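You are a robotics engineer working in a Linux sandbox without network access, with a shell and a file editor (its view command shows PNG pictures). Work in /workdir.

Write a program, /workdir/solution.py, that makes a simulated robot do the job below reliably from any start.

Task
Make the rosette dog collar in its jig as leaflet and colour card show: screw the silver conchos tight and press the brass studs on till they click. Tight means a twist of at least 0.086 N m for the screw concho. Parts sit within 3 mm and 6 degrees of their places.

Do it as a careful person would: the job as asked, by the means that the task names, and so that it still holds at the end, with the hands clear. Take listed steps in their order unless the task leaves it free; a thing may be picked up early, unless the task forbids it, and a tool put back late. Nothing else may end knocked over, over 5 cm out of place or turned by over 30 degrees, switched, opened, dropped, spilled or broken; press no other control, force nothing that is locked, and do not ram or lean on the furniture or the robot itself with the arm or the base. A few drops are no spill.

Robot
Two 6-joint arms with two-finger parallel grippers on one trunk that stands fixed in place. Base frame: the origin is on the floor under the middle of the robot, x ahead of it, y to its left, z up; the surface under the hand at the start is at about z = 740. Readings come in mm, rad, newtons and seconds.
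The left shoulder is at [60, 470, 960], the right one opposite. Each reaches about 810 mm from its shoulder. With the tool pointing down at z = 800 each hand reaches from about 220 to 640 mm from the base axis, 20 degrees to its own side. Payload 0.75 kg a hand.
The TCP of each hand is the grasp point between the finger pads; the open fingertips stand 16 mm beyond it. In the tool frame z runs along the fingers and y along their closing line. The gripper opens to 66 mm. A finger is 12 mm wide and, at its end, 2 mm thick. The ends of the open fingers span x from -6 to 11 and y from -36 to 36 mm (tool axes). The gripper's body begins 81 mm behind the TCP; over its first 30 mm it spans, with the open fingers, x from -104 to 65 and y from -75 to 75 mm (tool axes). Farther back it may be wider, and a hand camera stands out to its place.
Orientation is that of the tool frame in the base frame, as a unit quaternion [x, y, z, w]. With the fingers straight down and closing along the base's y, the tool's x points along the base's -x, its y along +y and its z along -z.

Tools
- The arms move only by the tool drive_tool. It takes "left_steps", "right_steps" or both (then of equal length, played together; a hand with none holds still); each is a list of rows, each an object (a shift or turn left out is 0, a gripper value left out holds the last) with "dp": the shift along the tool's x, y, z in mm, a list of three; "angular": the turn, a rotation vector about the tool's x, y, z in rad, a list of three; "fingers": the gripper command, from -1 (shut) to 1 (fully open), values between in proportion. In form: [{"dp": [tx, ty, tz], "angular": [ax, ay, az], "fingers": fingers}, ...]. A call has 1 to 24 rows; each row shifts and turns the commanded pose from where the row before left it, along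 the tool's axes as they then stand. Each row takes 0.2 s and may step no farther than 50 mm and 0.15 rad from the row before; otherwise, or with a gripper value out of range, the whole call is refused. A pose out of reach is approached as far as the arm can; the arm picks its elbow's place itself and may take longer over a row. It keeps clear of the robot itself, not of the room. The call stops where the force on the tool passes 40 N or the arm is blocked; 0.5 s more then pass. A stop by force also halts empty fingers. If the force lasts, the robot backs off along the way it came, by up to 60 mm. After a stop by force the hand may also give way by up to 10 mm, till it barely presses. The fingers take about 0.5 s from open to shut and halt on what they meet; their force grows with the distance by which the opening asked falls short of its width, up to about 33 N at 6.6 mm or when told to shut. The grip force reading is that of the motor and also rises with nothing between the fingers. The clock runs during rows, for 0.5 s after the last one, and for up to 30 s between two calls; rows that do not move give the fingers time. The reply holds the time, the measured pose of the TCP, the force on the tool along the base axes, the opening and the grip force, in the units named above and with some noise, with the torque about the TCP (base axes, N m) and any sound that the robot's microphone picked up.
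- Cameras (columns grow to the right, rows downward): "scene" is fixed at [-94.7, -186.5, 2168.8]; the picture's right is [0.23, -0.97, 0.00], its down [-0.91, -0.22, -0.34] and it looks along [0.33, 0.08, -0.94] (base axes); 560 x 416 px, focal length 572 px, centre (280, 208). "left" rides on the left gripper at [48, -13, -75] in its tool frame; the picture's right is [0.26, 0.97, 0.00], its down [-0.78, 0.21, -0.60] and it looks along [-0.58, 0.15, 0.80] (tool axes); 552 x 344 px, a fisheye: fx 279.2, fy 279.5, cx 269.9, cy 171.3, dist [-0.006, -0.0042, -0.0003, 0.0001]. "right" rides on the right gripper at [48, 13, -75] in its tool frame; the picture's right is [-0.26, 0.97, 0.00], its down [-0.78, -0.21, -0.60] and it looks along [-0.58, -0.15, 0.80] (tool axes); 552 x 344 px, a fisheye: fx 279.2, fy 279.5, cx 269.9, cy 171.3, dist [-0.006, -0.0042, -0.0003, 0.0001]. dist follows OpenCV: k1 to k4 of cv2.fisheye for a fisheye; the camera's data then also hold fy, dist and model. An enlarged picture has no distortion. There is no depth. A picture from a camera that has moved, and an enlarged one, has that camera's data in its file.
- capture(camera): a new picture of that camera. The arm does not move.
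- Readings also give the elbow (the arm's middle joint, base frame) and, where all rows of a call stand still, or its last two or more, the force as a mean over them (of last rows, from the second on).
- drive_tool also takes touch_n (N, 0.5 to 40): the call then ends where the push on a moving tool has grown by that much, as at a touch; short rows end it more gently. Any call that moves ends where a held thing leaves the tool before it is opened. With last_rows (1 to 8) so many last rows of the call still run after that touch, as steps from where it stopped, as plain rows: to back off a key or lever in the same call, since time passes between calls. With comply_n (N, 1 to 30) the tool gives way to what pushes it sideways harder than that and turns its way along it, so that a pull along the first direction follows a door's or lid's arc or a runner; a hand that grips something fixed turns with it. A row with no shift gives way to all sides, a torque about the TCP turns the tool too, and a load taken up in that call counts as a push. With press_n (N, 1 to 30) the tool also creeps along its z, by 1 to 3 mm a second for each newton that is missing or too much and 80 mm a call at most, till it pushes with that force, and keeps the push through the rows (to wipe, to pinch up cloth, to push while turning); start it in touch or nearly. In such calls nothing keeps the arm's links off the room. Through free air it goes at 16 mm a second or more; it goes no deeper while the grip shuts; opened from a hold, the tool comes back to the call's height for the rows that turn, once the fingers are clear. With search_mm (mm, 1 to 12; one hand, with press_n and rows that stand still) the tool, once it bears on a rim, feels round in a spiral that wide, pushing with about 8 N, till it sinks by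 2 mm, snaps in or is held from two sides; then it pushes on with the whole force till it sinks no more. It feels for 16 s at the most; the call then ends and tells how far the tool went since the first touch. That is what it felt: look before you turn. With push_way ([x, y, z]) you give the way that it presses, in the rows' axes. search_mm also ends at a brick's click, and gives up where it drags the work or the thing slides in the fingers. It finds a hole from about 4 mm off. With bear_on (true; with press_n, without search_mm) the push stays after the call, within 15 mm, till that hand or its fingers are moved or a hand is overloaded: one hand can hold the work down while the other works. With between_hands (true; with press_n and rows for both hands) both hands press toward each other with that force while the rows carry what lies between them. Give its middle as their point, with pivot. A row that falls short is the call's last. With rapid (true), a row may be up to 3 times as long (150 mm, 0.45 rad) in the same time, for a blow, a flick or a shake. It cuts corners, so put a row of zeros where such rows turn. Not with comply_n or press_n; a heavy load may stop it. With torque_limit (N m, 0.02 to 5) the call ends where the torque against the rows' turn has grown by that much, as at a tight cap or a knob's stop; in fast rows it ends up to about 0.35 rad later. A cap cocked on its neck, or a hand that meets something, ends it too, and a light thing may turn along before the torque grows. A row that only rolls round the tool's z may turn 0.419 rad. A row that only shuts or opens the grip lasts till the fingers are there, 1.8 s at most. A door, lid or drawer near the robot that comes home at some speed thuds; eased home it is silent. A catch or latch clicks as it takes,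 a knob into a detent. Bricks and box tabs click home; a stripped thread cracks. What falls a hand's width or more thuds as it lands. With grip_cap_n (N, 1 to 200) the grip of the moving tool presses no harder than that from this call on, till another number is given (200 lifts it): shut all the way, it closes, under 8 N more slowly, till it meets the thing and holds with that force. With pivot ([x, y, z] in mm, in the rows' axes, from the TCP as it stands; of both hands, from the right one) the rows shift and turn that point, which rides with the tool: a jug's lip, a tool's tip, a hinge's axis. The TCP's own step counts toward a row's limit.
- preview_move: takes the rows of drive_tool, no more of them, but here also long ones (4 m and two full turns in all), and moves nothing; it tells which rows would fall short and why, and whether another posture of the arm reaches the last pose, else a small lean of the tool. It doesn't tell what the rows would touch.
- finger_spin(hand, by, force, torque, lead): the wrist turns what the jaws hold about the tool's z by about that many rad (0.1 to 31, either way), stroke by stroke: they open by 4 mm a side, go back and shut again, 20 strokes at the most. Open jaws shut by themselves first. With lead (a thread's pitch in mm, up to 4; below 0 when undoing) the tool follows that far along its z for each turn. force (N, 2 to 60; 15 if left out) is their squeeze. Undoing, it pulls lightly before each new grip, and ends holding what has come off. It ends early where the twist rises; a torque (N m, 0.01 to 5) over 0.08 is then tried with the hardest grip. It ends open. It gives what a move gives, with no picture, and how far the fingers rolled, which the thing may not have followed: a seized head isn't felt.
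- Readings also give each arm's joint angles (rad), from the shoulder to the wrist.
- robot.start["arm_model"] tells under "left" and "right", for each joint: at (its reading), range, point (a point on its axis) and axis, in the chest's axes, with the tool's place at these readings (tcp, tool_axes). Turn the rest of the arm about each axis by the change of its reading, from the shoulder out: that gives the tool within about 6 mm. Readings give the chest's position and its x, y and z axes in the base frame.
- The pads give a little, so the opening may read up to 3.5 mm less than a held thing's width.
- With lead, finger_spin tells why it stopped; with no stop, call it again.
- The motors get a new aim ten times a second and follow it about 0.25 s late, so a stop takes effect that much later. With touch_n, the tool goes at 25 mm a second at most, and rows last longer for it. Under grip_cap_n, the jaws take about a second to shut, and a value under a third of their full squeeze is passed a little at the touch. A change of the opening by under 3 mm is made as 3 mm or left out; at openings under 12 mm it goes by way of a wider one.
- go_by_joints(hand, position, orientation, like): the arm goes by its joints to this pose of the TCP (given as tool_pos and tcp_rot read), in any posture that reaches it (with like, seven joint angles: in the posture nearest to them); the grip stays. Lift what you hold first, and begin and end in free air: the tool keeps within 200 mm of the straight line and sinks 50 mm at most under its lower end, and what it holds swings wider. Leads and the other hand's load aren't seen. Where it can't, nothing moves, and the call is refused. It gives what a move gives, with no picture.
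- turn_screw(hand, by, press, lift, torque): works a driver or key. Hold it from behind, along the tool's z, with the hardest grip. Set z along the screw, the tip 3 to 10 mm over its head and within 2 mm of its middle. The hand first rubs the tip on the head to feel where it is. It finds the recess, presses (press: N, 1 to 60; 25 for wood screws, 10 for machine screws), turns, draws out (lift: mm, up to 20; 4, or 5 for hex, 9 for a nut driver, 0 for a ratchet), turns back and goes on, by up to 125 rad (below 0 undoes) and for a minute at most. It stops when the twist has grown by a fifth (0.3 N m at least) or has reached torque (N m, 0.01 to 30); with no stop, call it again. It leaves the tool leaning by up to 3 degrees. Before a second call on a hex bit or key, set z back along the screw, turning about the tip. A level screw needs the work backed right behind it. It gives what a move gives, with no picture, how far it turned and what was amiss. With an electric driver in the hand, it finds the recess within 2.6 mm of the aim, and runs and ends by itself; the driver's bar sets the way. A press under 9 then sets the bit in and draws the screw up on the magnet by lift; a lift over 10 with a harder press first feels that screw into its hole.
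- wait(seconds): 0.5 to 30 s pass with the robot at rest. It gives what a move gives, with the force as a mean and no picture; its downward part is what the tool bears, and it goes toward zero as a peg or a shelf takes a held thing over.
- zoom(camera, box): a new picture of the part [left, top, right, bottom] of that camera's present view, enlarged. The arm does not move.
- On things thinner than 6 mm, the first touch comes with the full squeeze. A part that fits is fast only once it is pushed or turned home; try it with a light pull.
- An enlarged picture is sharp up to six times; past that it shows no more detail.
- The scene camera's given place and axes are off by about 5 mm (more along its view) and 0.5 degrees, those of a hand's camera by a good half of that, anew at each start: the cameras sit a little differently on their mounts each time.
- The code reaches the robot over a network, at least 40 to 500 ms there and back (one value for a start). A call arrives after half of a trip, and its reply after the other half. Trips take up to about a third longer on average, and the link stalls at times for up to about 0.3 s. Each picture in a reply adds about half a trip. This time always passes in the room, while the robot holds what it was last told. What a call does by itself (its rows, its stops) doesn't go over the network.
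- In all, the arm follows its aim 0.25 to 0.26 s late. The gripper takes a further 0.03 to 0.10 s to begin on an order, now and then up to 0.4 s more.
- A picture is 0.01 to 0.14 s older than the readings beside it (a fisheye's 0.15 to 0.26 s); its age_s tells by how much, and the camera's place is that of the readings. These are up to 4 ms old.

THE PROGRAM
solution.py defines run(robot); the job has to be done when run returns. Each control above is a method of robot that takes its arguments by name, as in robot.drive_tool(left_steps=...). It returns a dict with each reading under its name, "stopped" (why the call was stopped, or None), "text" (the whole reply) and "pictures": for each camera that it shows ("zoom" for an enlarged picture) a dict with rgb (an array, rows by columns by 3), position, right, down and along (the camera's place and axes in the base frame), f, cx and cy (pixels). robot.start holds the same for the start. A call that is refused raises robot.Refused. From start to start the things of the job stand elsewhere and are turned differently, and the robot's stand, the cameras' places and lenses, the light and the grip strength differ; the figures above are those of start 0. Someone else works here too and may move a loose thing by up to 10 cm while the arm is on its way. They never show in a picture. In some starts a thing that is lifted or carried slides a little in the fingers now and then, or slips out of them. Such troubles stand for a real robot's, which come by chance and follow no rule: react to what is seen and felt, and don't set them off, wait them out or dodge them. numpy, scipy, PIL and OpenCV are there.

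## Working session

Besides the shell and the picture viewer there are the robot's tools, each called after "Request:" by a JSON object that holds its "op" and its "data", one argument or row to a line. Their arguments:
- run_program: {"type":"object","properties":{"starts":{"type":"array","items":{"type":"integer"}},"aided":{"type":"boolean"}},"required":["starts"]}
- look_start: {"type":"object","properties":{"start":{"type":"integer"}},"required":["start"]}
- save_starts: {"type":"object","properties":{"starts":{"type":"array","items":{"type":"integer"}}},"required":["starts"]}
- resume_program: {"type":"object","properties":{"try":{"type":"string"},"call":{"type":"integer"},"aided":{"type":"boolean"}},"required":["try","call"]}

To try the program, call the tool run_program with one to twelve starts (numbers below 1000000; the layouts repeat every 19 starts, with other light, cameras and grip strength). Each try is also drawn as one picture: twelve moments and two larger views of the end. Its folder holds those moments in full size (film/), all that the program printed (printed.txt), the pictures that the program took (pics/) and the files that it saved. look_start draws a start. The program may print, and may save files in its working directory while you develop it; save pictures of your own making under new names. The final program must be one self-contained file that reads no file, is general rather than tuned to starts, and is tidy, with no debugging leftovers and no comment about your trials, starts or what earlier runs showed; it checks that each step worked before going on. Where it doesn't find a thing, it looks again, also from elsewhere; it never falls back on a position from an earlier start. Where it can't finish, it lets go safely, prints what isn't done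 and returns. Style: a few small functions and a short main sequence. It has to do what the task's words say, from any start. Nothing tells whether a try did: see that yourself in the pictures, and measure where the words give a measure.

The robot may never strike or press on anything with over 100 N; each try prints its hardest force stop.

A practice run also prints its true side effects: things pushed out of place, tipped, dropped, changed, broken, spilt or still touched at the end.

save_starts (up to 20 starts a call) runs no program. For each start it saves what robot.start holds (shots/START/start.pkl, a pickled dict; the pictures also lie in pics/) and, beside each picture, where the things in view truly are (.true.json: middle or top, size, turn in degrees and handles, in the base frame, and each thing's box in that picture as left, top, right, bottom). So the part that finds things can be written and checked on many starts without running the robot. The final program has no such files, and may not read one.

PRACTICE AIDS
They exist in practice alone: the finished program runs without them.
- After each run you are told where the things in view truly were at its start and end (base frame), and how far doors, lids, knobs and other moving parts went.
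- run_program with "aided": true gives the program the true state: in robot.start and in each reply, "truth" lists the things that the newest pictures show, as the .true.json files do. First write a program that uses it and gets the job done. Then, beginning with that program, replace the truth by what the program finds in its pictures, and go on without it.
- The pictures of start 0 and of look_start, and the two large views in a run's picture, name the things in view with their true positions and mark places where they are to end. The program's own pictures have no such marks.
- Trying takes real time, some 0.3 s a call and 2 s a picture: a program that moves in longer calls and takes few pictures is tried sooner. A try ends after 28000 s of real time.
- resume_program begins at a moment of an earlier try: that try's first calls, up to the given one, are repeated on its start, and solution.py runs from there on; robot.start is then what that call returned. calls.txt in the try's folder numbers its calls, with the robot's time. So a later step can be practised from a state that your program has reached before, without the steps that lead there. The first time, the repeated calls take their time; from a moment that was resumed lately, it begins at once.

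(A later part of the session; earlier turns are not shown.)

```bash
cd /workdir && cat src/e_survey.py src/f_bench.py src/g_strap.py
```

```text
# ---------------------------------------------------------------- finding things
# rim: height of the visible edge; period: turn after which the outline repeats; tint: against the table
Kind = namedtuple('Kind', 'radius rim height outline period tint')
LARGE, SMALL = (18.3, 3.6, 4, petals(19), PETAL), (13.0, 3.6, 4, petals(13.5), PETAL)
KINDS = {'teal': Kind(*LARGE, (-1.18, -0.10)), 'yellow': Kind(*SMALL, (0.41, -1.28)),
         'red': Kind(*LARGE, (1.59, -0.20)), 'white': Kind(*SMALL, (0.25, -0.27)),
         'purple': Kind(*LARGE, (0.76, 0.53)), 'orange': Kind(*SMALL, (1.01, -0.74)),
         'concho': Kind(9.15, 7.0, 11, flutes(), FLUTE, (0.21, -0.18)),
         'stud': Kind(7.0, 8.0, 12, rings((6.96, 8)), 0, (0.40, -0.94))}
TINTS = np.float32([[1, 0], [-1, -1], [0, 1]])      # log red and log blue against log green


def table_tint(views, jig):
    """The table's colour as one camera sees it."""
    points = grid((jig[0] - 120, 0), (85, 450), 5, TABLE)
    tints = np.vstack([(v.sample(v.logs(), points) @ TINTS)[v.sees(points)] for v in views])
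    warmth = tints[:, 0] - tints[:, 1]
    return np.median(tints[warmth < np.percentile(warmth, 60)], 0)


def likeness(tints, tint):
    """How well tints agree with a part's: its hue counts, less so its depth."""
    way, size = unit(np.array(tint)), norm(tint)
    depth, stray = tints @ way / size, tints @ (way[::-1] * [1, -1])
    return np.clip(np.minimum(4 * depth - 1.8, 6 - 3 * depth), 0, 1) * np.exp(-(stray / (0.1 + 0.15 * size)) ** 2)


def find_parts(views, name, floor, middle, half):
    """Round things of a part's size and colour in a rectangle, as (score, place of the foot), best first."""
    kind, step = KINDS[name], 1.25
    points = grid(middle, half, step, floor + kind.rim)
    span = step * np.arange(-17, 18)
    spokes = span + 1j * span[:, None]
    ring = np.exp(-((abs(spokes) - kind.radius) / 0.8) ** 2)
    ring = ring / ring.sum() * np.exp(2j * np.angle(spokes))
    face = np.float32(abs(abs(spokes) - 0.6 * kind.radius) < 0.25 * kind.radius)
    total, weights = 0, 0.1
    for view in views:
        logs = view.sample(view.logs(0.5), points)
        field = edge_field(logs, 0.8, 1)
        roundness = cv2.filter2D(field[..., 0], -1, ring.real) + cv2.filter2D(field[..., 1], -1, ring.imag)
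        colour = cv2.filter2D(likeness(logs @ TINTS - view.arm.table_tint, kind.tint), -1, face / face.sum())
        seen = cv2.erode(np.uint8(view.sees(points)), np.ones((int(2 * kind.radius / step),) * 2))
        weight = seen * ((view.eye[2] - floor) / norm(points - view.eye)) ** 6
        total = total + weight * cv2.dilate(roundness.clip(0) ** 2 * colour, np.ones((5, 5)))
        weights = weights + weight
    score = cv2.GaussianBlur(total / weights, (0, 0), 1.5)
    rows, columns = np.nonzero((score > 0.05) & (score == cv2.dilate(score, np.ones((17, 17)))))
    return sorted(zip(score[rows, columns], points[rows, columns] - kind.rim * UP), key=lambda spot: -spot[0])


def find_post(view, guess):
    """How clearly a post shows from above, as a bright disc in a dark hole, and the place of its top."""
    points = grid(guess[:2], (10, 10), 0.1, guess[2] - 1.5)
    slopes = np.dstack(np.gradient(cv2.GaussianBlur(view.sample(view.logs(), points)[..., 0], (0, 0), 1.2)))
    slopes /= np.hypot(norm(slopes), 0.05)[..., None]
    span = 0.1 * np.arange(-26, 27)
    spokes = span[:, None] + 1j * span
    ring = np.exp(-((abs(spokes) - 2.1) / 0.15) ** 2)
    ring = -ring / ring.sum() * np.exp(1j * np.angle(spokes))
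    score = (cv2.filter2D(slopes[..., 0], -1, ring.real) + cv2.filter2D(slopes[..., 1], -1, ring.imag))[26:-26, 26:-26]
    return score.max(), points[26:-26, 26:-26].reshape(-1, 3)[score.argmax()] + 1.5 * UP


def find_band(view, guess):
    """How clearly the strap shows from above, as a stitched light band on the dark collar, and a place on its middle line."""
    light, seen = np.exp(view.logs()[..., 1]), 1 - view.hidden()
    band = np.interp(abs(np.linspace(-13.5, 13.5, 541)), [9.3, 9.6, 10, 10.3, 11.85, 12.15], [1, .3, .3, 1, 1, 0])
    fits = []
    for place in guess + np.outer(np.linspace(-6, 6, 41), unit(view.eye - guess)):
        points = grid(place[:2], (19.5, 12), 0.05, place[2])[:, ::10]
        profile = np.average(view.sample(light, points), 1, view.sample(seen, points) + 1e-4)
        scores = cv2.matchTemplate(np.float32(profile), np.float32(band), cv2.TM_CCOEFF_NORMED)
        fits.append((scores.max(), place + [0.05 * scores.argmax() - 6, 0, 0]))
    return max(fits, key=lambda fit: fit[0])


def find_holes(view, z):
    """Places of the dark dots with a light, warm rim in a level plane."""
    points = grid(view.eye[:2], [1.2 * (view.eye[2] - z)] * 2, 1.0, z)
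    logs = view.sample(view.logs(0.5), points)
    light = cv2.GaussianBlur(logs[..., 1], (0, 0), 1.0)
    spokes = [(int(round(6.5 * np.cos(a))), int(round(6.5 * np.sin(a)))) for a in np.arange(12) * np.pi / 6]
    depth = cv2.GaussianBlur(np.min([np.roll(light, s, (0, 1)) for s in spokes], 0) - light, (0, 0), 1.0)
    rim = cv2.blur(logs @ TINTS - np.float32(view.arm.table_tint), (13, 13))
    dots = (depth > 0.3) & (depth == cv2.dilate(depth, np.ones((9, 9)))) & view.sees(points)
    return points[dots & (rim[..., 1] < -0.3) & (rim[..., 0] < 0.75)]


def find_strap(views, z):
    """The strap by its row of holes, as (holes seen, middle, direction toward the buckle's side)."""
    best = (0, None, None)
    for view in views:
        holes = find_holes(view, z)
        for a, b in itertools.permutations(holes, 2):
            if b[1] < a[1] or not 75 < norm(b - a) < 95:
                continue
            way = unit(b - a)
            for post in POSTS:
                misses = norm(a + np.outer(POSTS - post, way)[:, None] - holes).min(1)
                score = np.clip(1.5 - misses / 5, 0, 1).sum()
                if score > best[0]:
                    best = (score, a - post * way, way)
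    return best


def bare_table(views, points):
    """Where the table's own colour shows."""
    votes = weights = 0
    for view in views:
        tints = view.sample(view.logs(), points) @ TINTS - view.arm.table_tint
        weight = view.sees(points, 1.5) * ((view.eye[2] - TABLE) / norm(points - view.eye)) ** 4
        votes = votes + weight * ((tints[..., 0] - tints[..., 1] < 0.17) & (norm(tints) < 0.35))
        weights = weights + weight
    return votes > 0.4 * weights + 0.02


def card_heights(bare, points, jig):
    """Heights of the leaflet and the colour card, which lean back from their feet."""
    x, y = np.moveaxis(points[..., :2] - jig, -1, 0)
    beyond = (x > JIG_HALF + 8) | ((x > -30) & ((y < JIG_ENDS[0] - 12) | (y > JIG_ENDS[1] + 120)))
    covered = cv2.morphologyEx(np.uint8(beyond & ~bare), cv2.MORPH_OPEN, np.ones((17, 17)))
    covered = cv2.dilate(np.maximum.accumulate(covered, 0), np.ones((3, 3))) > 0
    foot = ndimage.minimum_filter1d(np.where(covered, x, 1e3).min(0), 41)
    return TABLE + covered * np.clip(10 + 1.7 * (x - foot), 0, 270)

# ---------------------------------------------------------------- the bench
class Part:
    """A round part: its kind, the place of its foot and, for a rosette, the yaw of its petals."""

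    def __init__(self, name, place, score=1.0):
        self.name, self.kind, self.place, self.score = name, KINDS[name], place, score
        self.flat, self.yaw = name not in ('concho', 'stud'), None

    def sight(self, view, reach, depth):
        """Measure the part anew in a view; gives how clearly it shows."""
        if self.name == 'concho' and not view.fisheye:
            clarity, place, yaw = find_concho(view, self.place, reach, depth)
            fits = [(clarity, find_round(view, self.kind.outline, place, 0.4, 2.5, yaw)[1], yaw)]
        else:
            period = self.kind.period
            yaws = np.unique(period * np.arange(6) / 6 if self.yaw is None else self.yaw + period * np.r_[-1:2] / 13)
            fits = [(*find_round(view, self.kind.outline, self.place, reach, depth, yaw), yaw) for yaw in yaws]
        clarity, self.place, self.yaw = max(fits, key=lambda fit: fit[0])
        return clarity


class Bench:
    """The two arms and what is known of the things on the table."""
    DECK = (178, 836)       # front edge and top of the robot's own deck
    LOOKS = ((-100, 130, 920, -5), (-60, 130, 865, -22), (-80, 230, 865, 15), (-70, 150, 865, -58),
             (-60, 170, 815, -10), (-130, 20, 935, -25))       # from the jig: x, y, height, heading

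    def __init__(self, robot):
        self.arms = [Arm(robot, side) for side in ('left', 'right')]
        self.jig = np.array([430.0, 0])
        self.low = np.full(CELLS.shape[:2], TABLE)
        self.parts, self.mounted, self.views = [], {}, []
        self.recent, self.refused = np.array([400.0, 0, TABLE]), robot.Refused
        self.assume_leaflet()

    def assume_leaflet(self):
        self.tall = np.clip(TABLE + 1.7 * (CELLS[..., 0] - self.jig[0] - 30), TABLE, TABLE + 270)

    def post(self, index):
        return np.array([self.jig[0], self.jig[1] + POSTS[index], POST_TOPS[index]])

    def on_jig(self, points, margin=0):
        x, y = np.moveaxis(points[..., :2] - self.jig, -1, 0)
        return (abs(x) < JIG_HALF + margin) & (y > JIG_ENDS[0] - margin) & (y < JIG_ENDS[1] + margin)

    def floor(self, point):
        return COLLAR if self.on_jig(point) else TABLE

    def heights(self, without=(0, 0)):
        """How high things stand, with a slope round the low ones; those at one place may be left out."""
        low = self.low.copy()
        things = [(self.post(i), 2, 0) for i in range(len(POSTS))]
        things += [(part.place, part.kind.radius, part.kind.height) for part in (*self.parts, *self.mounted.values())]
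        for place, radius, height in things:
            if norm(place[:2] - without[:2]) > 8:
                inside = norm(CELLS[..., :2] - place[:2]) < radius + 1
                low[inside] = np.maximum(low[inside], place[2] + height)
        for _ in range(5):
            low = np.maximum(low, cv2.dilate(low, np.ones((3, 3))) - 6)
        return np.maximum(np.where(CELLS[..., 0] < self.DECK[0], self.DECK[1], low), self.tall)

    def park(self, arm):
        out = np.sign(arm.chain.shoulder[1])
        q = np.array([0.1 * out, -0.25, 1.75, arm.q[3] / 2, 1.2, arm.q[5]])
        if np.abs(q - arm.q)[:3].max() > 0.15:
            travel(arm, q, self.heights())

    def park_all(self):
        for arm in self.arms:
            self.park(arm)

    def stand_clear(self):
        """After a trouble, take the load off a hand that is low, open it and lift it."""
        for arm in self.arms:
            if arm.true_pose()[0][2] < CLEAR - 4:
                with contextlib.suppress(Trouble, self.refused):
                    arm.bear(0)
                    arm.grip(min(66, max(arm.width + 6, 24)))
                    rise(arm)

    def use(self, arm):
        """Get the other arm out of the way."""
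        self.park(self.arms[arm is self.arms[0]])

    def look_from(self, arm, tip, heading):
        """A picture from above a place, as near to a heading as the arm can."""
        heights = self.heights()
        for more in (0, 40, 80):
            ways = postures(arm, tip + more * UP, heights + 15, 66, LEANS[:1])
            if ways:
                self.use(arm)
                way = min(ways, key=lambda way: 0.3 * way.cost + abs(wrapped(way.heading - heading)))
                travel(arm, way.q, heights)
                return arm.look()

    def find_jig(self):
        for place in ((390, 130, 925), (430, 60, 990), (340, 60, 940)):
            for arm, out in zip(self.arms, (1, -1)):
                view = self.look_from(arm, np.array(place) * [1, out, 1], 0)
                seen = view and spot_jig(view, (500, 0), 130)
                if seen:
                    self.jig = seen[0]
                    return self.assume_leaflet()
        raise Trouble('the jig was not found')

    def learn(self):
        """Find the jig, calibrate arms and cameras on it and chart the table."""
        self.find_jig()
        views = []
        for arm, out in zip(self.arms, (1, -1)):
            for x, y, z, heading in self.LOOKS:
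                views.append(self.look_from(arm, np.r_[self.jig + [x, out * y], z], out * np.radians(heading)))
                seen = views[-1] and len(views) < 3 and spot_jig(views[-1], self.jig, 90)
                self.jig = seen[0] if seen else self.jig
            views += self.look_round(arm)
        views = list(filter(None, views))
        self.jig = calibrate(self.arms, views, self.jig)
        self.chart(views)
        self.tall = card_heights(self.bare, CELLS, self.jig)
        self.scan(views, (self.jig[0] - 40, 0), (210, 580))
        self.views = views

    def look_round(self, arm):
        out = np.sign(arm.chain.shoulder[1])
        return [self.look_from(arm, np.array([self.jig[0] + x, out * y, 935]), out * heading)
                for x, y, heading in ((-170, 260, 0), (-170, 440, 0.3), (-40, 400, 0.3))]

    def chart(self, views):
        """Note where the table is bare, and how high the jig, the board and the rest stand."""
        self.bare = bare_table(views, CELLS)
        labels, _ = ndimage.label(~self.bare & ~self.on_jig(CELLS, 4))
        large = (np.bincount(labels.ravel()) > 110)[labels] & (labels > 0)
        self.low = np.where(large, TABLE + 18, TABLE)
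        self.low[self.on_jig(CELLS)] = COLLAR

    def scan(self, views, middle, half):
        """Replace what is known of the loose parts in a rectangle by what some views show."""
        spots = [Part(name, place, score) for name, kind in KINDS.items()
                 for floor in ((TABLE, PINS) if kind.height < 5 else (TABLE,))
                 for score, place in find_parts(views, name, floor, middle, half) if score > 0.18]
        in_view = lambda part: (np.all(abs(part.place[:2] - middle) < np.array(half) - 20) and any(
            view.sees(part.place + circle(part.kind.radius + 6, 12)[0], 0.7).all() for view in views))
        known, self.parts = self.parts, []
        for part in sorted(spots, key=lambda part: -part.score) + [part for part in known if not in_view(part)]:
            apart = all(norm((part.place - other.place)[:2]) > 13 for other in self.parts)
            if apart and not self.on_jig(part.place) and cell_values(self.tall, part.place) < TABLE + 25:
                self.parts.append(part)

    def roam(self):
        """Views of the table from place after place, beginning near where something was last handled."""
        spots = grid((self.jig[0] - 100, 0), (70, 450), 140, 860).reshape(-1, 3)
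        for spot in sorted(spots, key=lambda spot: norm(spot - self.recent)):
            view = self.look_from(self.arms[int(spot[1] < 0)], spot, 0.4 * np.sign(spot[1]))
            if view:
                yield view

    def find(self, name):
        """The loose parts of a kind; where none is known, the arms look for one."""
        views = self.roam()
        while not any(part.name == name for part in self.parts):
            view = next(views, None)
            require(view, f'no loose {name} part is to be seen')
            self.scan([view], view.eye[:2], (170, 170))
        return [part for part in self.parts if part.name == name]

# ---------------------------------------------------------------- the strap
def long_outline(edges, ends, rings):
    """Straight edges along y, each (x, z), and rings on the middle line, each (y, z, radius)."""
    ys = np.arange(*ends, 2.5)
    parts = [(np.c_[0 * ys + x, ys, 0 * ys + z], np.outer(ys * 0 + 1, [0, 1, 0])) for x, z in edges]
    parts += [(circle(r, 20)[0] + [0, y, z], circle(r, 20)[1]) for y, z, r in rings]
    return tuple(map(np.vstack, zip(*parts)))


STRAP = long_outline([(-12, 0), (12, 0)], (-166, 167), [(y, 0, 3.1) for y in POSTS])


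def find_long(view, outline, middle, axes, reach):
    """Middle and axes of the strap or the jig, starting from a guess, and how clearly it shows."""
    points, along = middle + outline[0] @ axes.T, outline[1] @ axes.T
    shown = view.sees(points, 1.0)
    if shown.sum() < 30:
        return middle, axes, 0
    points, along = points[shown], along[shown]
    pivot = middle + axes[:, 1] * ((points.mean(0) - middle) @ axes[:, 1])
    ways = np.array([axes[:, 0], axes[:, 1], unit(view.eye - pivot)])
    swing = 1 / (1.5 * norm(points.std(0)))

    def moved(x, points=points):
        x = np.pad(x, (0, 5 - len(x)))
        twist = turn(swing * (x[2] * UP + x[4] * axes[:, 0]))
        return pivot + x[[0, 1, 3]] @ ways + (points - pivot) @ twist.T

    x, _ = match(view, moved, along, (0, 0, 0), (reach, reach, min(reach, 3)), nodes=13)
    x, clarity = match(view, moved, along, np.r_[x, 0, 0], (0.5, 0.5, 0.5, 3, 3), nodes=7)
    return moved(x, middle), (moved(x, middle + axes.T) - moved(x, middle)).T, clarity


def sight_collar(bench, view):
    """Middle and axes of the collar's top as this view has them."""
    edges = [(s * JIG_HALF, TABLE if s * (view.eye[0] - bench.jig[0]) > JIG_HALF else RAIL) for s in (-1, 1)]
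    edges = np.array(edges + [(-16.5, RAIL), (16.5, RAIL)]) - [0, COLLAR]
    outline = long_outline(edges, (-220, 180), [(y, z - COLLAR - 1.5, 2.1) for y, z in zip(POSTS, POST_TOPS)] * 2)
    middle, axes, clarity = find_long(view, outline, np.r_[bench.jig, COLLAR], np.eye(3), 5)
    require(clarity > 0.5, 'the collar does not show in the jig')
    return middle, axes


def locate_strap(bench):
    """Middle and axes of the strap's top, on its rest or on the table; it is looked for unless just seen."""
    views, bench.views = bench.views, []
    more = bench.roam()
    while True:
        holes, middle, way = max((find_strap(views, z) for z in (PINS, TABLE + 4)), key=lambda found: found[0])
        if holes >= 5:
            bench.recent = middle
            return middle, rz(np.arctan2(-way[0], way[1]))
        views = [next(more, None)]
        require(views[0], 'the strap is not to be seen')


def strap_grip(bench, middle, axes):
    """The best way to take the strap that also serves over the jig: arm, place along it, tool axes in its frame."""
    heights, grips = bench.heights(), []
    for arm, out in zip(bench.arms, (1, -1)):
        heading = np.arctan2(*(-out * axes[1::-1, 1]))
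        for along, lean in itertools.product(out * np.array([-42.5, -21, 0, 21, 42.5, 64, 85, 125]), LEANS):
            there = postures(arm, middle + along * axes[:, 1] - 6 * UP, heights, 38, [lean], [heading])
            here = postures(arm, np.r_[bench.jig + [0, along], COLLAR + 1], heights, 32, [lean], [-out * np.pi / 2])
            if there and here:
                grips.append((there[0].cost + here[0].cost + (along / 90) ** 2, arm, along, here[0].axes))
    require(grips, 'no hand can bring the strap to the jig')
    return min(grips, key=lambda grip: grip[0])[1:]


def take_strap(bench, arm, middle, axes, along, tool):
    """Come down on the strap, looking on the way, and grip it by its edges; gives its pose in the tool's frame."""
    def pose(gap):
        tip = middle + along * axes[:, 1] - 6.5 * UP
        return np.r_[tip[:2], max(tip[2], bench.floor(tip) + 0.5) + gap], rz(rotvec(axes)[2]) @ tool

    approach(arm, *pose(45), bench.heights(), 38)
    for reach, gap in ((8, 14), (3, 3)):
        middle, axes, clarity = find_long(arm.look(), STRAP, middle, axes, reach)
        require(clarity > 0.6, 'the strap is not where it was')
        arm.glide(*pose(gap))
    arm.settle(*pose(3), 1.0)
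    arm.lower(*pose(0))
    require(20 < arm.grip(0) < 26, 'the strap is not in the fingers')
    tip, tool = arm.true_pose()
    return tool.T @ (middle - tip), tool.T @ axes


def strap_in_hand(arm, offset, skew):
    """The strap's middle and axes in the tool's frame, measured anew."""
    view = arm.look()
    middle, axes, clarity = find_long(view, STRAP, view.tip + view.tool @ offset, view.tool @ skew, 4)
    require(clarity > 0.55 and arm.width > 20, 'the strap has slipped')
    return view.tool.T @ (middle - view.tip), view.tool.T @ axes


def thread_strap(arm, offset, skew, seat, lie):
    """Carry the held strap over the collar and lower it onto the posts."""
    pose = lambda gap: (seat + (4 + gap) * lie[:, 2] - lie @ skew.T @ offset, lie @ skew.T)
    arm.glide(np.r_[arm.true_pose()[0][:2], COLLAR + 28])
    for gap in (28, 23):
        offset, skew = strap_in_hand(arm, offset, skew)
        arm.glide(*pose(gap))
    offset, skew = strap_in_hand(arm, offset, skew)
    arm.settle(*pose(POST_TOPS.max() - COLLAR + 2.5))
    for top in (POST_TOPS.max(), POST_TOPS.min()):
        thread(arm, *pose(top - COLLAR), 5.6, 2.7)


def lay_strap(bench):
    """Measure the posts with the empty hand, then fetch the strap and lay it on them."""
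    middle, axes = locate_strap(bench)
    arm, along, tool = strap_grip(bench, middle, axes)
    bench.use(arm)
    approach(arm, np.r_[bench.jig + [0, along], COLLAR + 24], tool, bench.heights(), 38)
    seat, lie = sight_collar(bench, arm.look())
    offset, skew = take_strap(bench, arm, middle, axes, along, tool)
    tip, tool = arm.true_pose()
    try:
        thread_strap(arm, offset, skew, seat, lie)
    except Trouble:
        if arm.grip(0) > 15:
            arm.glide(np.r_[arm.true_pose()[0][:2], COLLAR + 32])
            arm.glide(np.r_[tip[:2], COLLAR + 32], tool)
            arm.glide(tip + 2 * UP, tool)
        raise
    finally:
        arm.grip(32)
    arm.glide(arm.true_pose()[0] + 24 * UP)
    middle, axes, clarity = find_long(arm.look(), STRAP, seat + 4 * UP, lie, 3)
    ends = middle - seat - 4 * UP + np.outer([-150, 150], axes[:, 1] - lie[:, 1])
    require(clarity > 0.5 and norm(ends * [1, 1, 0.6]).max() < 3, 'the strap does not lie flat on its posts')
```

```bash
cd /workdir && cat src/h_carry.py src/i_fit.py src/z_main.py
```

```text
# ---------------------------------------------------------------- carrying round parts
def grip_point(part):
    """Fingertips go a little under a rosette, and stay a little over the foot of the other parts."""
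    return part.place + (-1.0 if part.flat else 2.5) * UP


def ways_at(bench, arm, part):
    """An arm's postures for holding a part where it is."""
    return postures(arm, grip_point(part), bench.heights(part.place), 2 * part.kind.radius + 11)


def pair_ways(part, takes, puts):
    """The best postures for taking a part and putting it down level, as (cost, take, put); petals end along the strap."""
    def cost(take, put):
        skew = (part.yaw + put.heading - take.heading) / PETAL if part.flat and part.yaw is not None else 0
        return take.cost + put.cost + 0.12 * np.abs(take.q - put.q)[3:].sum() + 4 * abs(skew - round(skew))

    pairs = [(cost(take, put), take, put) for take in takes for put in puts if take.lean == put.lean]
    return min(pairs, key=lambda pair: pair[0], default=None)


def choose_ways(bench, arm, part, puts):
    pair = pair_ways(part, ways_at(bench, arm, part), puts)
    require(pair, f'the {part.name} part is out of reach')
    return pair[1:]


def look_at(bench, arm, part, way):
    """See from above whether a part is still where it was, and what lies round it."""
    bench.use(arm)
    approach(arm, np.r_[part.place[:2], CLEAR + 8], way.axes, bench.heights(), 66)
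    view = arm.look()
    bench.parts.remove(part)
    bench.recent = part.place
    bench.scan([view], part.place[:2], (130, 130))
    near = [other for other in bench.parts if other.name == part.name and norm((other.place - part.place)[:2]) < 25]
    require(near, f'the {part.name} part is not where it was')
    part = near[0]
    if part.flat:
        part.place += (view.eye - part.place) * ((TABLE + PINS) / 2 - part.place[2]) / (view.eye[2] - part.place[2])
    if part.sight(view, 4, 13 if part.flat else 0.1) < 0.5:
        bench.parts.remove(part)
        raise Trouble(f'what lies there is no {part.name} part')
    return part


class Hold:
    """A part in a hand. As a context, it lays the part on the table when something goes wrong."""

    def __init__(self, bench, arm, part, way):
        """Come down on the part, measuring it on the way, and grip it."""
        self.bench, self.arm, self.part, self.way, size = bench, arm, part, way, 2 * part.kind.radius
        approach(arm, part.place + (part.kind.height + 6) * UP, way.axes, bench.heights(), size + 11)
        view = arm.zoom(part.place + 4 * UP, size / 2 + 7)
        require(part.sight(view, 3, 7 if part.flat else 3) > 0.6, f'the {part.name} part has moved')
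        arm.settle(grip_point(part) + 3 * UP, way.axes, 1.0)
        arm.lower(grip_point(part), way.axes)
        require(-4 < arm.grip(0) - size < 2, f'the {part.name} part is not in the fingers')
        bench.parts.remove(part)
        self.note()
        self.offset[1] = 0

    def __enter__(self):
        return self

    def __exit__(self, failure, *_):
        if failure and self.arm.width < 2 * self.part.kind.radius + 4 and self.arm.grip(0) > 3:
            rise(self.arm)
            self.lay_down(*free_spot(self.bench, self.arm, self.part, [self.way]))

    def note(self):
        tip, axes = self.arm.true_pose()
        self.offset, self.skew = axes.T @ (self.part.place - tip), self.part.yaw - heading_of(axes)

    def reckon(self):
        """Bring the part's place and yaw up to date with the hand's."""
        tip, axes = self.arm.true_pose()
        self.part.place, self.part.yaw = tip + axes @ self.offset, self.skew + heading_of(axes)
        return self.part

    def sight(self):
        """Measure anew how the part sits in the fingers."""
        part = self.reckon()
        clarity = part.sight(self.arm.zoom(part.place + 4 * UP, part.kind.radius + 7), 3.5, 3)
        require(clarity > 0.3 and abs(self.arm.width + 1 - 2 * part.kind.radius) < 3, f'the {part.name} part has slipped')
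        self.note()

    def pose(self, foot, way):
        return foot - way.axes @ self.offset, way.axes

    def hover(self, foot, way, gap=2.5):
        """Carry the part to above a place, see how it sits and come to rest just over the place."""
        approach(self.arm, *self.pose(np.r_[foot[:2], HOVER], way), self.bench.heights())
        self.arm.glide(*self.pose(foot + (gap + 4.5) * UP, way))
        self.sight()
        self.arm.settle(*self.pose(foot + gap * UP, way))

    def let_go(self):
        self.arm.bear(0)
        self.arm.grip(2 * self.part.kind.radius + 9)
        return self.reckon()

    def lay_down(self, spot, way):
        approach(self.arm, *self.pose(spot + 6 * UP, way), self.bench.heights())
        self.arm.lower(*self.pose(spot - 3 * UP, way))
        self.let_go().place[2] = TABLE
        self.bench.parts.append(self.part)


def free_spot(bench, arm, part, takes, serves=lambda laid: True):
    """A clear place between the arms where a part may be laid, and the posture for that."""
    room = 2 * ndimage.distance_transform_edt(bench.bare & (bench.heights(part.place) <= TABLE))
    spots = grid((bench.jig[0] - 130, 0), (80, 260), 10, TABLE).reshape(-1, 3)
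    reach = np.max([norm((spots - other.chain.shoulder)[:, :2]) for other in bench.arms], 0)
    costs = np.maximum(reach, 580) + 10 * np.maximum(0, part.kind.radius + 28 - cell_values(room, spots))
    for spot in spots[np.argsort(costs)[:150:3]]:
        laid = Part(part.name, spot)
        pair = pair_ways(laid, takes, ways_at(bench, arm, laid))
        if pair and serves(laid):
            return spot, pair[2]
    raise Trouble('there is no room to lay a part down')


def bring_near(bench, name, puts):
    """A part and an arm that can both take it and put it; if need be, it is first laid where that can be done."""
    plan = lambda arm, part: pair_ways(part, ways_at(bench, arm, part), puts[arm]) if puts[arm] else None
    for _ in range(3):
        choices = list(itertools.product(bench.arms, bench.find(name)))
        plans = [(pair, arm, part) for arm, part in choices if (pair := plan(arm, part))]
        if plans:
            pair, arm, part = min(plans, key=lambda choice: choice[0][0] - choice[2].score)
            return look_at(bench, arm, part, pair[1]), arm
        plans = [(ways[0], arm, part) for arm, part in choices if (ways := ways_at(bench, arm, part))]
        require(plans, f'no hand reaches a {name} part')
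        way, arm, part = min(plans, key=lambda choice: choice[0].cost - choice[2].score)
        part = look_at(bench, arm, part, way)
        spot, put = free_spot(bench, arm, part, ways_at(bench, arm, part), lambda laid: any(plan(a, laid) for a in bench.arms))
        with Hold(bench, arm, part, choose_ways(bench, arm, part, [put])[0]) as hold:
            hold.lay_down(spot, put)
    raise Trouble(f'no hand can bring a {name} part to its post')


def view_post(bench, arm, index, way):
    """An enlarged picture from straight above a post, and the post's top as far as the leather round it tells it."""
    top = bench.post(index)
    aside = way.axes @ (arm.lens.mount + arm.camera_shift - TIP) * [1, 1, 0]
    tips = [np.r_[(top - share * aside)[:2], HOVER + 6] for share in (1, 0.6, 0.2)]
    bench.use(arm)
    approach(arm, max(tips, key=lambda tip: min(joint_room(arm.solve(tip, way.axes)), 0)), way.axes, bench.heights(), 52)
    view, foot = arm.zoom(top, 24), np.r_[top[:2], COLLAR + 4]
    if any((name, index) in bench.mounted for name in LARGE_COLOURS):
        rosette = Part(LARGE_COLOURS[LONG.index(index)], foot)
        shows, place = rosette.sight(view, 6, 4) > 0.2, rosette.place
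    else:
        clarity, place = find_band(view, foot)
        shows = clarity > 0.7
    require(shows, f'the leather does not show at post {index + 1}')
    return view, top + place - foot


def fetch(bench, name, index, puts):
    """Measure a post with the empty hand and take a part for it; puts lists each arm's postures there.

    Gives the hold, the post's top and the posture."""
    part, arm = bring_near(bench, name, puts)
    take, put = choose_ways(bench, arm, part, puts[arm])
    clarity, top = find_post(*view_post(bench, arm, index, put))
    require(clarity > 0.45, f'post {index + 1} does not show')
    part = look_at(bench, arm, part, take)
    alike = [way for way in puts[arm] if way.lean == put.lean and abs(way.heading - put.heading) < 0.11]
    take, put = choose_ways(bench, arm, part, alike)
    return Hold(bench, arm, part, take), top, put


def post_ways(bench, name, index):
    """Each arm's postures for putting a part on a post."""
    part = Part(name, bench.post(index) - 4 * UP)
    return {arm: ways_at(bench, arm, part) for arm in bench.arms}


def check_mounted(bench, view, name, index, foot, reach, depth):
    """Find a part on its post, near where its foot should be; where the post is bare, it no longer counts as mounted."""
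    part = bench.mounted[name, index]
    seen = Part(name, foot)
    seen.sight(view, reach, depth)
    if seen.sight(view, 1, 1.5) > 0.45 and norm((seen.place - foot)[:2]) < reach:
        part.place, part.yaw = seen.place, seen.yaw
        return part
    if find_post(view, np.r_[foot[:2], POST_TOPS[index]])[0] > 0.55:
        del bench.mounted[name, index]
    raise Trouble(f'the {name} part does not show on post {index + 1}')


def view_mounted(bench, arm, name, index, way):
    """A part on its post as seen from straight above, and the post's top."""
    view, top = view_post(bench, arm, index, way)
    return check_mounted(bench, view, name, index, top - 2.5 * UP, 7, 4), top

# ---------------------------------------------------------------- rosettes
def fit_rosette(bench, name, index, layer):
    """Thread a rosette on its post, with a petal along the strap as on the card."""
    hold, top, way = fetch(bench, name, index, post_ways(bench, name, index))
    arm, seat = hold.arm, top + (COLLAR + 4 * layer - POST_TOPS[index]) * UP
    with hold:
        hold.hover(top, way)
        thread(arm, *hold.pose(top, way), top[2] - seat[2] - 2.5, 4)
    bench.mounted[name, index] = hold.let_go()
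    arm.glide(top + 12 * UP)
    rosette = check_mounted(bench, arm.zoom(seat, hold.part.kind.radius + 7), name, index, seat, 3.5, 5)
    require(abs(rosette.place[2] - seat[2]) < 3, f'the {name} rosette does not lie flat')


# ---------------------------------------------------------------- conchos
def best_stroke(bench, arm, index):
    """An arm's best clockwise stroke on a concho, as (cost, its postures).

    The strokes end halfway between two flutes, so that it shows whether the concho has followed."""
    tip, strokes = bench.post(index) - 1.5 * UP, []
    ways = {(way.lean, way.heading): way for way in postures(arm, tip, bench.heights(tip), 30)}
    for lean, steps, first in itertools.product(LEANS, (11, 19, 26), range(26, len(HEADINGS))):
        run = [ways.get((lean, HEADINGS[first - step])) for step in range(steps + 1)]
        if all(run) and np.abs(np.diff([way.q for way in run], axis=0)).max() < 0.2:
            strokes.append((max(way.cost for way in run) + 20 / steps, run))
    return min(strokes, key=lambda stroke: stroke[0], default=(np.inf, []))


def swing(arm, tip, way, opening, force=0, **options):
    """Work the fingers, then turn the hand about the upright through its fingertips, bearing down meanwhile."""
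    start, axes = arm.true_pose()
    sweep = wrapped(way.heading - heading_of(axes))
    shares = eased(int(abs(sweep) / 0.1) + 2)
    path = [arm.solve(start + s * (tip - start), leaning(way.heading - (1 - s) * sweep, way.lean)) for s in shares]
    arm.follow(path, opening, [force] * (len(path) - 1) + [0] if force else None, **options)


def has_caught(hold, way):
    """Whether a held concho has taken its thread: then it does not follow a turn backward, to a given posture."""
    arm, part = hold.arm, hold.part
    swing(arm, arm.true_pose()[0], way, 0, 4)
    carried = hold.reckon().yaw
    require(part.sight(arm.zoom(part.place + 8 * UP, 16), 3, 2) > 0.3, 'the concho has slipped')
    hold.note()
    return abs(wrapped(part.yaw - carried, FLUTE)) > FLUTE / 5


def start_concho(bench, index, runs):
    """Set a concho on its post, rubbing round till it takes the thread, and give it a first turn."""
    hold, top, way = fetch(bench, 'concho', index, {arm: runs[arm][9:10] for arm in bench.arms})
    arm, run = hold.arm, runs[hold.arm]
    with hold:
        hold.hover(top, way, 5.5)
        for radius, step in ((0, 9), (1.2, 6), (2.2, 3)):
            if radius:
                arm.rub(hold.pose(top, run[step])[0], radius, 3)
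            arm.lower(*hold.pose(top - 2 * UP, run[step]))
            if has_caught(hold, run[step - 3]):
                break
        else:
            raise Trouble(f'the concho does not take the thread of post {index + 1}')
    bench.mounted['concho', index] = hold.part
    swing(arm, arm.true_pose()[0], run[11], 0, 4)
    hold.let_go()


def stroke(arm, tip, way):
    """Grip a concho and turn it on; tells whether the stroke ended early because the twist passed what is asked for."""
    try:
        swing(arm, tip, way, 0, 4, torque_limit=1.05 * TIGHT)
    except Stop as stop:
        require('torque grew' in str(stop), stop)
        arm.bear(0)
        return True
    return False


def tighten(bench, arm, index, first, last):
    """Screw a concho down stroke by stroke, till it is felt to be tight and is seen to stand still under that twist."""
    end = view_mounted(bench, arm, 'concho', index, last)[0].place
    concho, top = view_mounted(bench, arm, 'concho', index, first)
    shift = end - concho.place      # the two postures have the concho at slightly different places
    tip, stuck = concho.place + 3 * UP, 0
    arm.grip(30)
    for _ in range(int(16 * 2 * np.pi / (first.heading - last.heading))):
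        tip[2], yaw = min(tip[2], concho.place[2] + 3.3), concho.yaw
        if norm(arm.true_pose()[0] - tip) > 1.8:
            arm.settle(tip, first.axes, 1.0)
        felt = stroke(arm, np.r_[tip[:2], arm.true_pose()[0][2]] + shift, last)
        swing(arm, tip + 6 * felt * UP, first, 30)
        check_mounted(bench, arm.zoom(concho.place + 8 * UP, 20), 'concho', index, concho.place, 4, 3)
        still = abs(wrapped(concho.yaw - yaw, FLUTE)) < FLUTE / 5
        if felt and still and stuck and concho.place[2] < top[2] - 2.5:
            return
        stuck = stuck + 1 if felt or still else 0
        if stuck > 7:
            break
    raise Trouble(f'the concho on post {index + 1} does not get tight')


def fit_concho(bench, index):
    strokes = {arm: best_stroke(bench, arm, index) for arm in bench.arms}
    arm = min(strokes, key=lambda arm: strokes[arm][0])
    run = strokes[arm][1]
    require(run, f'no hand can turn a concho on post {index + 1}')
    if ('concho', index) not in bench.mounted:
        start_concho(bench, index, {arm: run for arm, (_, run) in strokes.items()})
    tighten(bench, arm, index, run[0], run[-1])


# ---------------------------------------------------------------- studs
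def press(arm, most):
    """Bear down ever harder, till there is a click or the fingers slide."""
    start = arm.true_pose()[0]
    for force in range(6, most + 1, 4):
        if not arm.clicked and norm(arm.true_pose()[0] - start) < 2:
            arm.bear(force)
    arm.bear(0)


def set_stud(bench, index, puts):
    """Fetch a stud, lower it over its post and press it on as it is held."""
    hold, top, way = fetch(bench, 'stud', index, puts)
    with hold:
        hold.hover(top, way)
        thread(hold.arm, *hold.pose(top, way), 6, 2)
    bench.mounted['stud', index] = hold.part
    press(hold.arm, 18)
    hold.let_go()


def push_dome(bench, index, puts):
    """Press on a stud that sits loose on its post, with the nearly shut fingers just past the top of its dome."""
    arm = min(filter(puts.get, puts), key=lambda arm: puts[arm][0].cost)
    way = puts[arm][0]
    stud = view_mounted(bench, arm, 'stud', index, way)[0]
    aim = spot = stud.place + stud.kind.height * UP + rz(way.heading) @ [1.5, 0, 0]
    arm.grip(5)
    for _ in range(4):
        arm.settle(aim + 3 * UP, way.axes)
        arm.lower(aim - 3 * UP, way.axes)
        miss = (arm.true_pose()[0] - spot) * [1, 1, 0]
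        if norm(miss) < 1.1:
            break
        aim = aim - 0.6 * miss
    press(arm, 22)


def fit_stud(bench, index):
    clicked, puts = lambda: any(arm.clicked for arm in bench.arms), post_ways(bench, 'stud', index)
    if ('stud', index) not in bench.mounted:
        for arm in bench.arms:
            arm.clicked = False
        set_stud(bench, index, puts)
    if not clicked():
        push_dome(bench, index, puts)
    require(clicked(), f'the stud on post {index + 1} does not click')

# ---------------------------------------------------------------- the job
STEPS = ([('face strap', lay_strap, ())]
         + [(f'large {name} rosette', fit_rosette, (name, index, 1)) for name, index in zip(LARGE_COLOURS, LONG)]
         + [(f'small {name} rosette', fit_rosette, (name, index, 2)) for name, index in zip(SMALL_COLOURS, LONG)]
         + [(f'concho on post {index + 1}', fit_concho, (index,)) for index in LONG]
         + [(f'stud on post {index + 1}', fit_stud, (index,)) for index in range(len(POSTS)) if index not in LONG])


def attempt(bench, title, step, arguments, tries=6):
    """Do a step, afresh after each trouble; tells whether it is done."""
    for _ in range(tries):
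        try:
            step(bench, *arguments)
            return True
        except (Trouble, bench.refused) as trouble:
            print(f'{title}: {trouble}')
            bench.stand_clear()
    return False


def run(robot):
    bench = Bench(robot)
    left = [('survey of the bench', Bench.learn, ())] + STEPS
    while left and attempt(bench, *left[0]):
        left.pop(0)
    attempt(bench, 'clearing the hands', Bench.park_all, ())
    print('Not done: ' + ', '.join(title for title, *_ in left) if left else 'The collar is done.')
```

```bash
cd /workdir && cat dev/t42.py dev/t43.py; cat tools/ed.py; cat dev/hook.py; ls -la /tmp/posts.pkl; cat tools/build.sh
```

```text
__name__='x'; exec(open('/workdir/dev/ov.py').read())
import os
if not os.path.exists('/tmp/posts.pkl'):
    S=[]
    for run in sorted(os.path.basename(p) for p in glob.glob('/workdir/runs/04[34]_*')+glob.glob('/workdir/runs/037_*')):
        for v in views(run):
            for f in v.fits:
                if len(f[1][0])==144 and f[1][0][0,0]<1 and f[3][0]>0.42:
                    d=v.eye-f[0]; ob=np.degrees(np.arctan2(norm(d[:2]),d[2]))
                    v.picture={k:x for k,x in v.picture.items() if k!='rgb'}; S.append((run,v.call,v.tag,ob,f[0],f[3],dict(picture=v.picture,rgb=cv2.imencode('.png',v.rgb)[1],eye=v.eye,axes=v.axes,tip=v.tip,tool=v.tool,width=v.width,fisheye=False)))
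    pickle.dump(S,open('/tmp/posts.pkl','wb'))
S=pickle.load(open('/tmp/posts.pkl','rb'))
def mk(d): v=View.__new__(View); vars(v).update(d); v.rgb=cv2.imdecode(d['rgb'],1); return v
print(len(S),np.histogram([s[3] for s in S],[0,2,4,6,8,12,20]))
exec(open('/workdir/dev/t42.py').read())
tiles=[]
for run,call,tag,ob,g,(c,p),d in sorted(S,key=lambda s:-s[3])[:40]:
    v=mk(d); im=v.sample(v.rgb,grid(p[:2],(6,6),0.06,p[2]-1.5)).copy(); cv2.circle(im,(100,100),35,(0,255,0),1); e=unit((v.eye-p)[:2])
    cv2.line(im,(int(100+80*e[1]),int(100+80*e[0])),(int(100+99*e[1]),int(100+99*e[0])),(255,255,255),1)
    cv2.putText(im,f'{run[1:3]}_{run[9:]} {call} {ob:.0f} {c:.2f}',(2,12),0,.45,(255,255,255),1); tiles.append(im)
show(tiles,8)
def sub(f,a,b,n=1):
    s=open(f).read(); assert s.count(a)>=1,(f,a); assert n==0 or s.count(a)==n,(f,a,s.count(a)); open(f,'w').write(s.replace(a,b))
def between(f,a,b,new):
    s=open(f).read(); i=s.index(a); j=s.index(b,i) if b else len(s); open(f,'w').write(s[:i]+new+s[j:])
A,B,C,D,E,F,G,H,I,Z=['/workdir/src/'+n+'.py' for n in 'a_geom b_view c_arm d_plan e_survey f_bench g_strap h_carry i_fit z_main'.split()]; K='/workdir/dev/hook.py'

import pickle, time, builtins
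np.set_printoptions(linewidth=200,suppress=True,precision=2)
LOG=[]; TAG=['']; TRUTH=[None]; CALLS=[0]; QUIET=[0]; NOW=[0]; _T=open('trace.txt','w')
def tr(*a): builtins.print(f'#{CALLS[0]}',*a,file=_T,flush=True)
def print(*a): tr('***',*a); builtins.print(f'#{CALLS[0]}',*a)
_View=View.__init__
def _init(s,picture,arm):
    _View(s,picture,arm); pic=dict(picture); pic['rgb']=cv2.imencode('.jpg',picture['rgb'],[cv2.IMWRITE_JPEG_QUALITY,95,cv2.IMWRITE_JPEG_SAMPLING_FACTOR,cv2.IMWRITE_JPEG_SAMPLING_FACTOR_444])[1]
    LOG.append(('pic',arm.side,dict(picture=pic,q=s.q,width=s.width,errors=arm.errors.copy(),shift=arm.camera_shift.copy(),tint=arm.table_tint,tag=TAG[0],truth=TRUTH[0],call=CALLS[0])))
View.__init__=_init
_play=Arm.play
def _pl(s,aims,*a,**k):
    try: _play(s,aims,*a,**k)
    finally: LOG.append(('play',s.side,dict(aim=s.aim.copy(),q=s.q.copy(),tip=s.true_pose()[0],force=s.reply[s.side+'_force'],torque=s.reply[s.side+'_wrist_torque'],call=CALLS[0],tag=TAG[0],width=s.width,errors=s.errors,bias=s.drift.copy())))
Arm.play=_pl
_fp=find_post
def find_post(view,guess):
    r=_fp(view,guess); tr('post',r[1],'d',r[1]-guess,'c %.2f'%r[0]); LOG.append(('round',CALLS[0],guess,rings((0.95,0),(2.1,-1.5)),0,r)); return r
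_sight=Part.sight
def _si(s,view,*a):
    g=s.place; c=_sight(s,view,*a)
    tr('sight',s.name,'fish' if view.fisheye else 'zoom',s.place,'d',s.place-g,'yaw %.1f c %.2f'%(np.degrees(s.yaw),c)); LOG.append(('round',CALLS[0],g,s.kind.outline,s.yaw,(c,s.place))); return c
Part.sight=_si
def _long(f):
    def g(view,o,m,ax,*a,**k):
        r=f(view,o,m,ax,*a,**k); tr('long','strap' if o is STRAP else 'jig',r[0],'d',r[0]-m,np.degrees(rotvec(r[1]@ax.T)),'c %.2f'%r[2]); return r
    return g
find_long=_long(find_long)
_settle=Arm.settle
def _se(s,place,axes,*a,**k):
    c=CALLS[0]
    try: _settle(s,place,axes,*a,**k)
    finally: p,R=s.true_pose(); tr('settle',s.side,CALLS[0]-c,'calls',p-place,'%.1f deg q2 %.2f'%(np.degrees(norm(rotvec(R@axes.T))),s.q[2]))
Arm.settle=_se
_lower=Arm.lower
def _de(s,place,axes):
    p0=s.true_pose()[0]; c=CALLS[0]; r=_lower(s,place,axes); tr('lower by %.1f in %d'%(p0[2]-place[2],CALLS[0]-c),s.true_pose()[0]-place); return r
Arm.lower=_de
_rub=Arm.rub
def _ru(s,m,r,f): _rub(s,m,r,f); tr('RUB',r,s.true_pose()[0]-m)
Arm.rub=_ru
_thread=thread
def thread(arm,tip,*a):
    try: _thread(arm,tip,*a)
    finally: tr('thread end',arm.true_pose()[0]-tip)
_vp=view_post
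def view_post(b,arm,i,way):
    v,t=_vp(b,arm,i,way); tag=TAG[0]; TAG[0]='rails%d'%i; arm.look(); TAG[0]=tag; tr('level',i,arm.side,'h %.0f l %.0f'%(np.degrees(way.heading),np.degrees(way.lean)),t-b.post(i)); return v,t
_hc=has_caught
def has_caught(h,r): c=_hc(h,r); tr('caught',c); return c
_it=stroke
def stroke(*a):
    c=_it(*a)
    if c: tr('FELT')
    return c
_bear=Arm.bear
def _be(s,f):
    _bear(s,f)
    if f: tr('bear',f,s.true_pose()[0],s.reply[s.side+'_force'])
Arm.bear=_be
_ld=Hold.lay_down
def _l(s,spot,way): tr('LAY DOWN',s.part.name,spot); _ld(s,spot,way)
Hold.lay_down=_l
class Spy:
    def __init__(s,r): s.r=r; s.start=r.start; s.Refused=r.Refused; TRUTH[0]=r.start.get('truth')
    def __getattr__(s,n):
        def f(**k):
            r=getattr(s.r,n)(**k); CALLS[0]+=1; NOW[0]=r.get('t',NOW[0])
            if r.get('truth'): TRUTH[0]=r['truth']
            if n not in('capture','zoom'):
                ex=[l[:200] for l in r['text'].split('\n') if not l.startswith(('t:','left','right','chest','stop','head'))or 'reach' in l or 'short' in l]
                if r['stopped'] or ex: tr('!!',(r['stopped'] or '')[:150],ex)
            return r
        return f
def save(): pickle.dump(LOG,open('log.pkl','wb'))
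def truth(name,near=None):
    T=[t for t in TRUTH[0] or [] if name in t['name']]
    if near is None: return T
    t=min(T,key=lambda t:norm(np.array(t['centre'][:2])-near[:2])); return t['centre'],t['yaw'],t['tilt']
def checkpoint(B,name=None):
    pk=lambda p:(p.name,p.place,p.score,p.yaw)
    st=dict(calls=CALLS[0],name=name,bench={k:v for k,v in vars(B).items() if k not in('arms','parts','mounted','views','refused')},parts=[pk(p) for p in B.parts],mounted={k:pk(p) for k,p in B.mounted.items()},
            arms=[{k:v for k,v in vars(a).items() if k not in('robot','chain','lens')}|dict(chain_=vars(a.chain),lens_={k:v for k,v in vars(a.lens).items() if k!='arm'}) for a in B.arms])
    import gzip; pickle.dump(st,gzip.open(f'state{CALLS[0]}.pkl','wb',1))
def restore(robot,path):
    import gzip; st=pickle.load(gzip.open(path,'rb')); CALLS[0]=st['calls']; B=Bench.__new__(Bench); vars(B).update(st['bench']); B.arms=[]; B.views=[]; B.refused=robot.Refused
    def mk(d): p=Part(*d[:3]); p.yaw=d[3]; return p
    B.parts=[mk(d) for d in st['parts']]; B.mounted={k:mk(d) for k,d in st['mounted'].items()}
    for d in st['arms']:
        a=Arm.__new__(Arm); a.chain=Chain.__new__(Chain); vars(a.chain).update(d.pop('chain_')); a.lens=View.__new__(View); vars(a.lens).update(d.pop('lens_')); a.lens.arm=a; vars(a).update(d); a.robot=robot; B.arms.append(a)
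    return B,st['name']
_attempt=attempt
def attempt(bench,title,*a):
    TAG[0]=title; tr('=====',title,'t %.0f cpu %.0f'%(NOW[0],time.process_time())); checkpoint(bench,title)
    try: return _attempt(bench,title,*a)
    finally: save()
def resume(robot,path,only=None):
    B,name=restore(robot,path); left=STEPS[[s[0] for s in STEPS].index(name):][:only]
    while left and attempt(B,*left[0]): left.pop(0)
    B.park_all()
_run=run
def run(robot):
    robot=Spy(robot)
    try: globals().get('main',_run)(robot)
    finally: save(); print('t %.0f cpu %.0f'%(NOW[0],time.process_time()))
-rw-r--r-- 1 agent agent 53143385 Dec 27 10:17 /tmp/posts.pkl
#!/bin/bash
cd /workdir; cat src/[a-z]_*.py "$@" > solution.py; python3 -m py_compile solution.py
```

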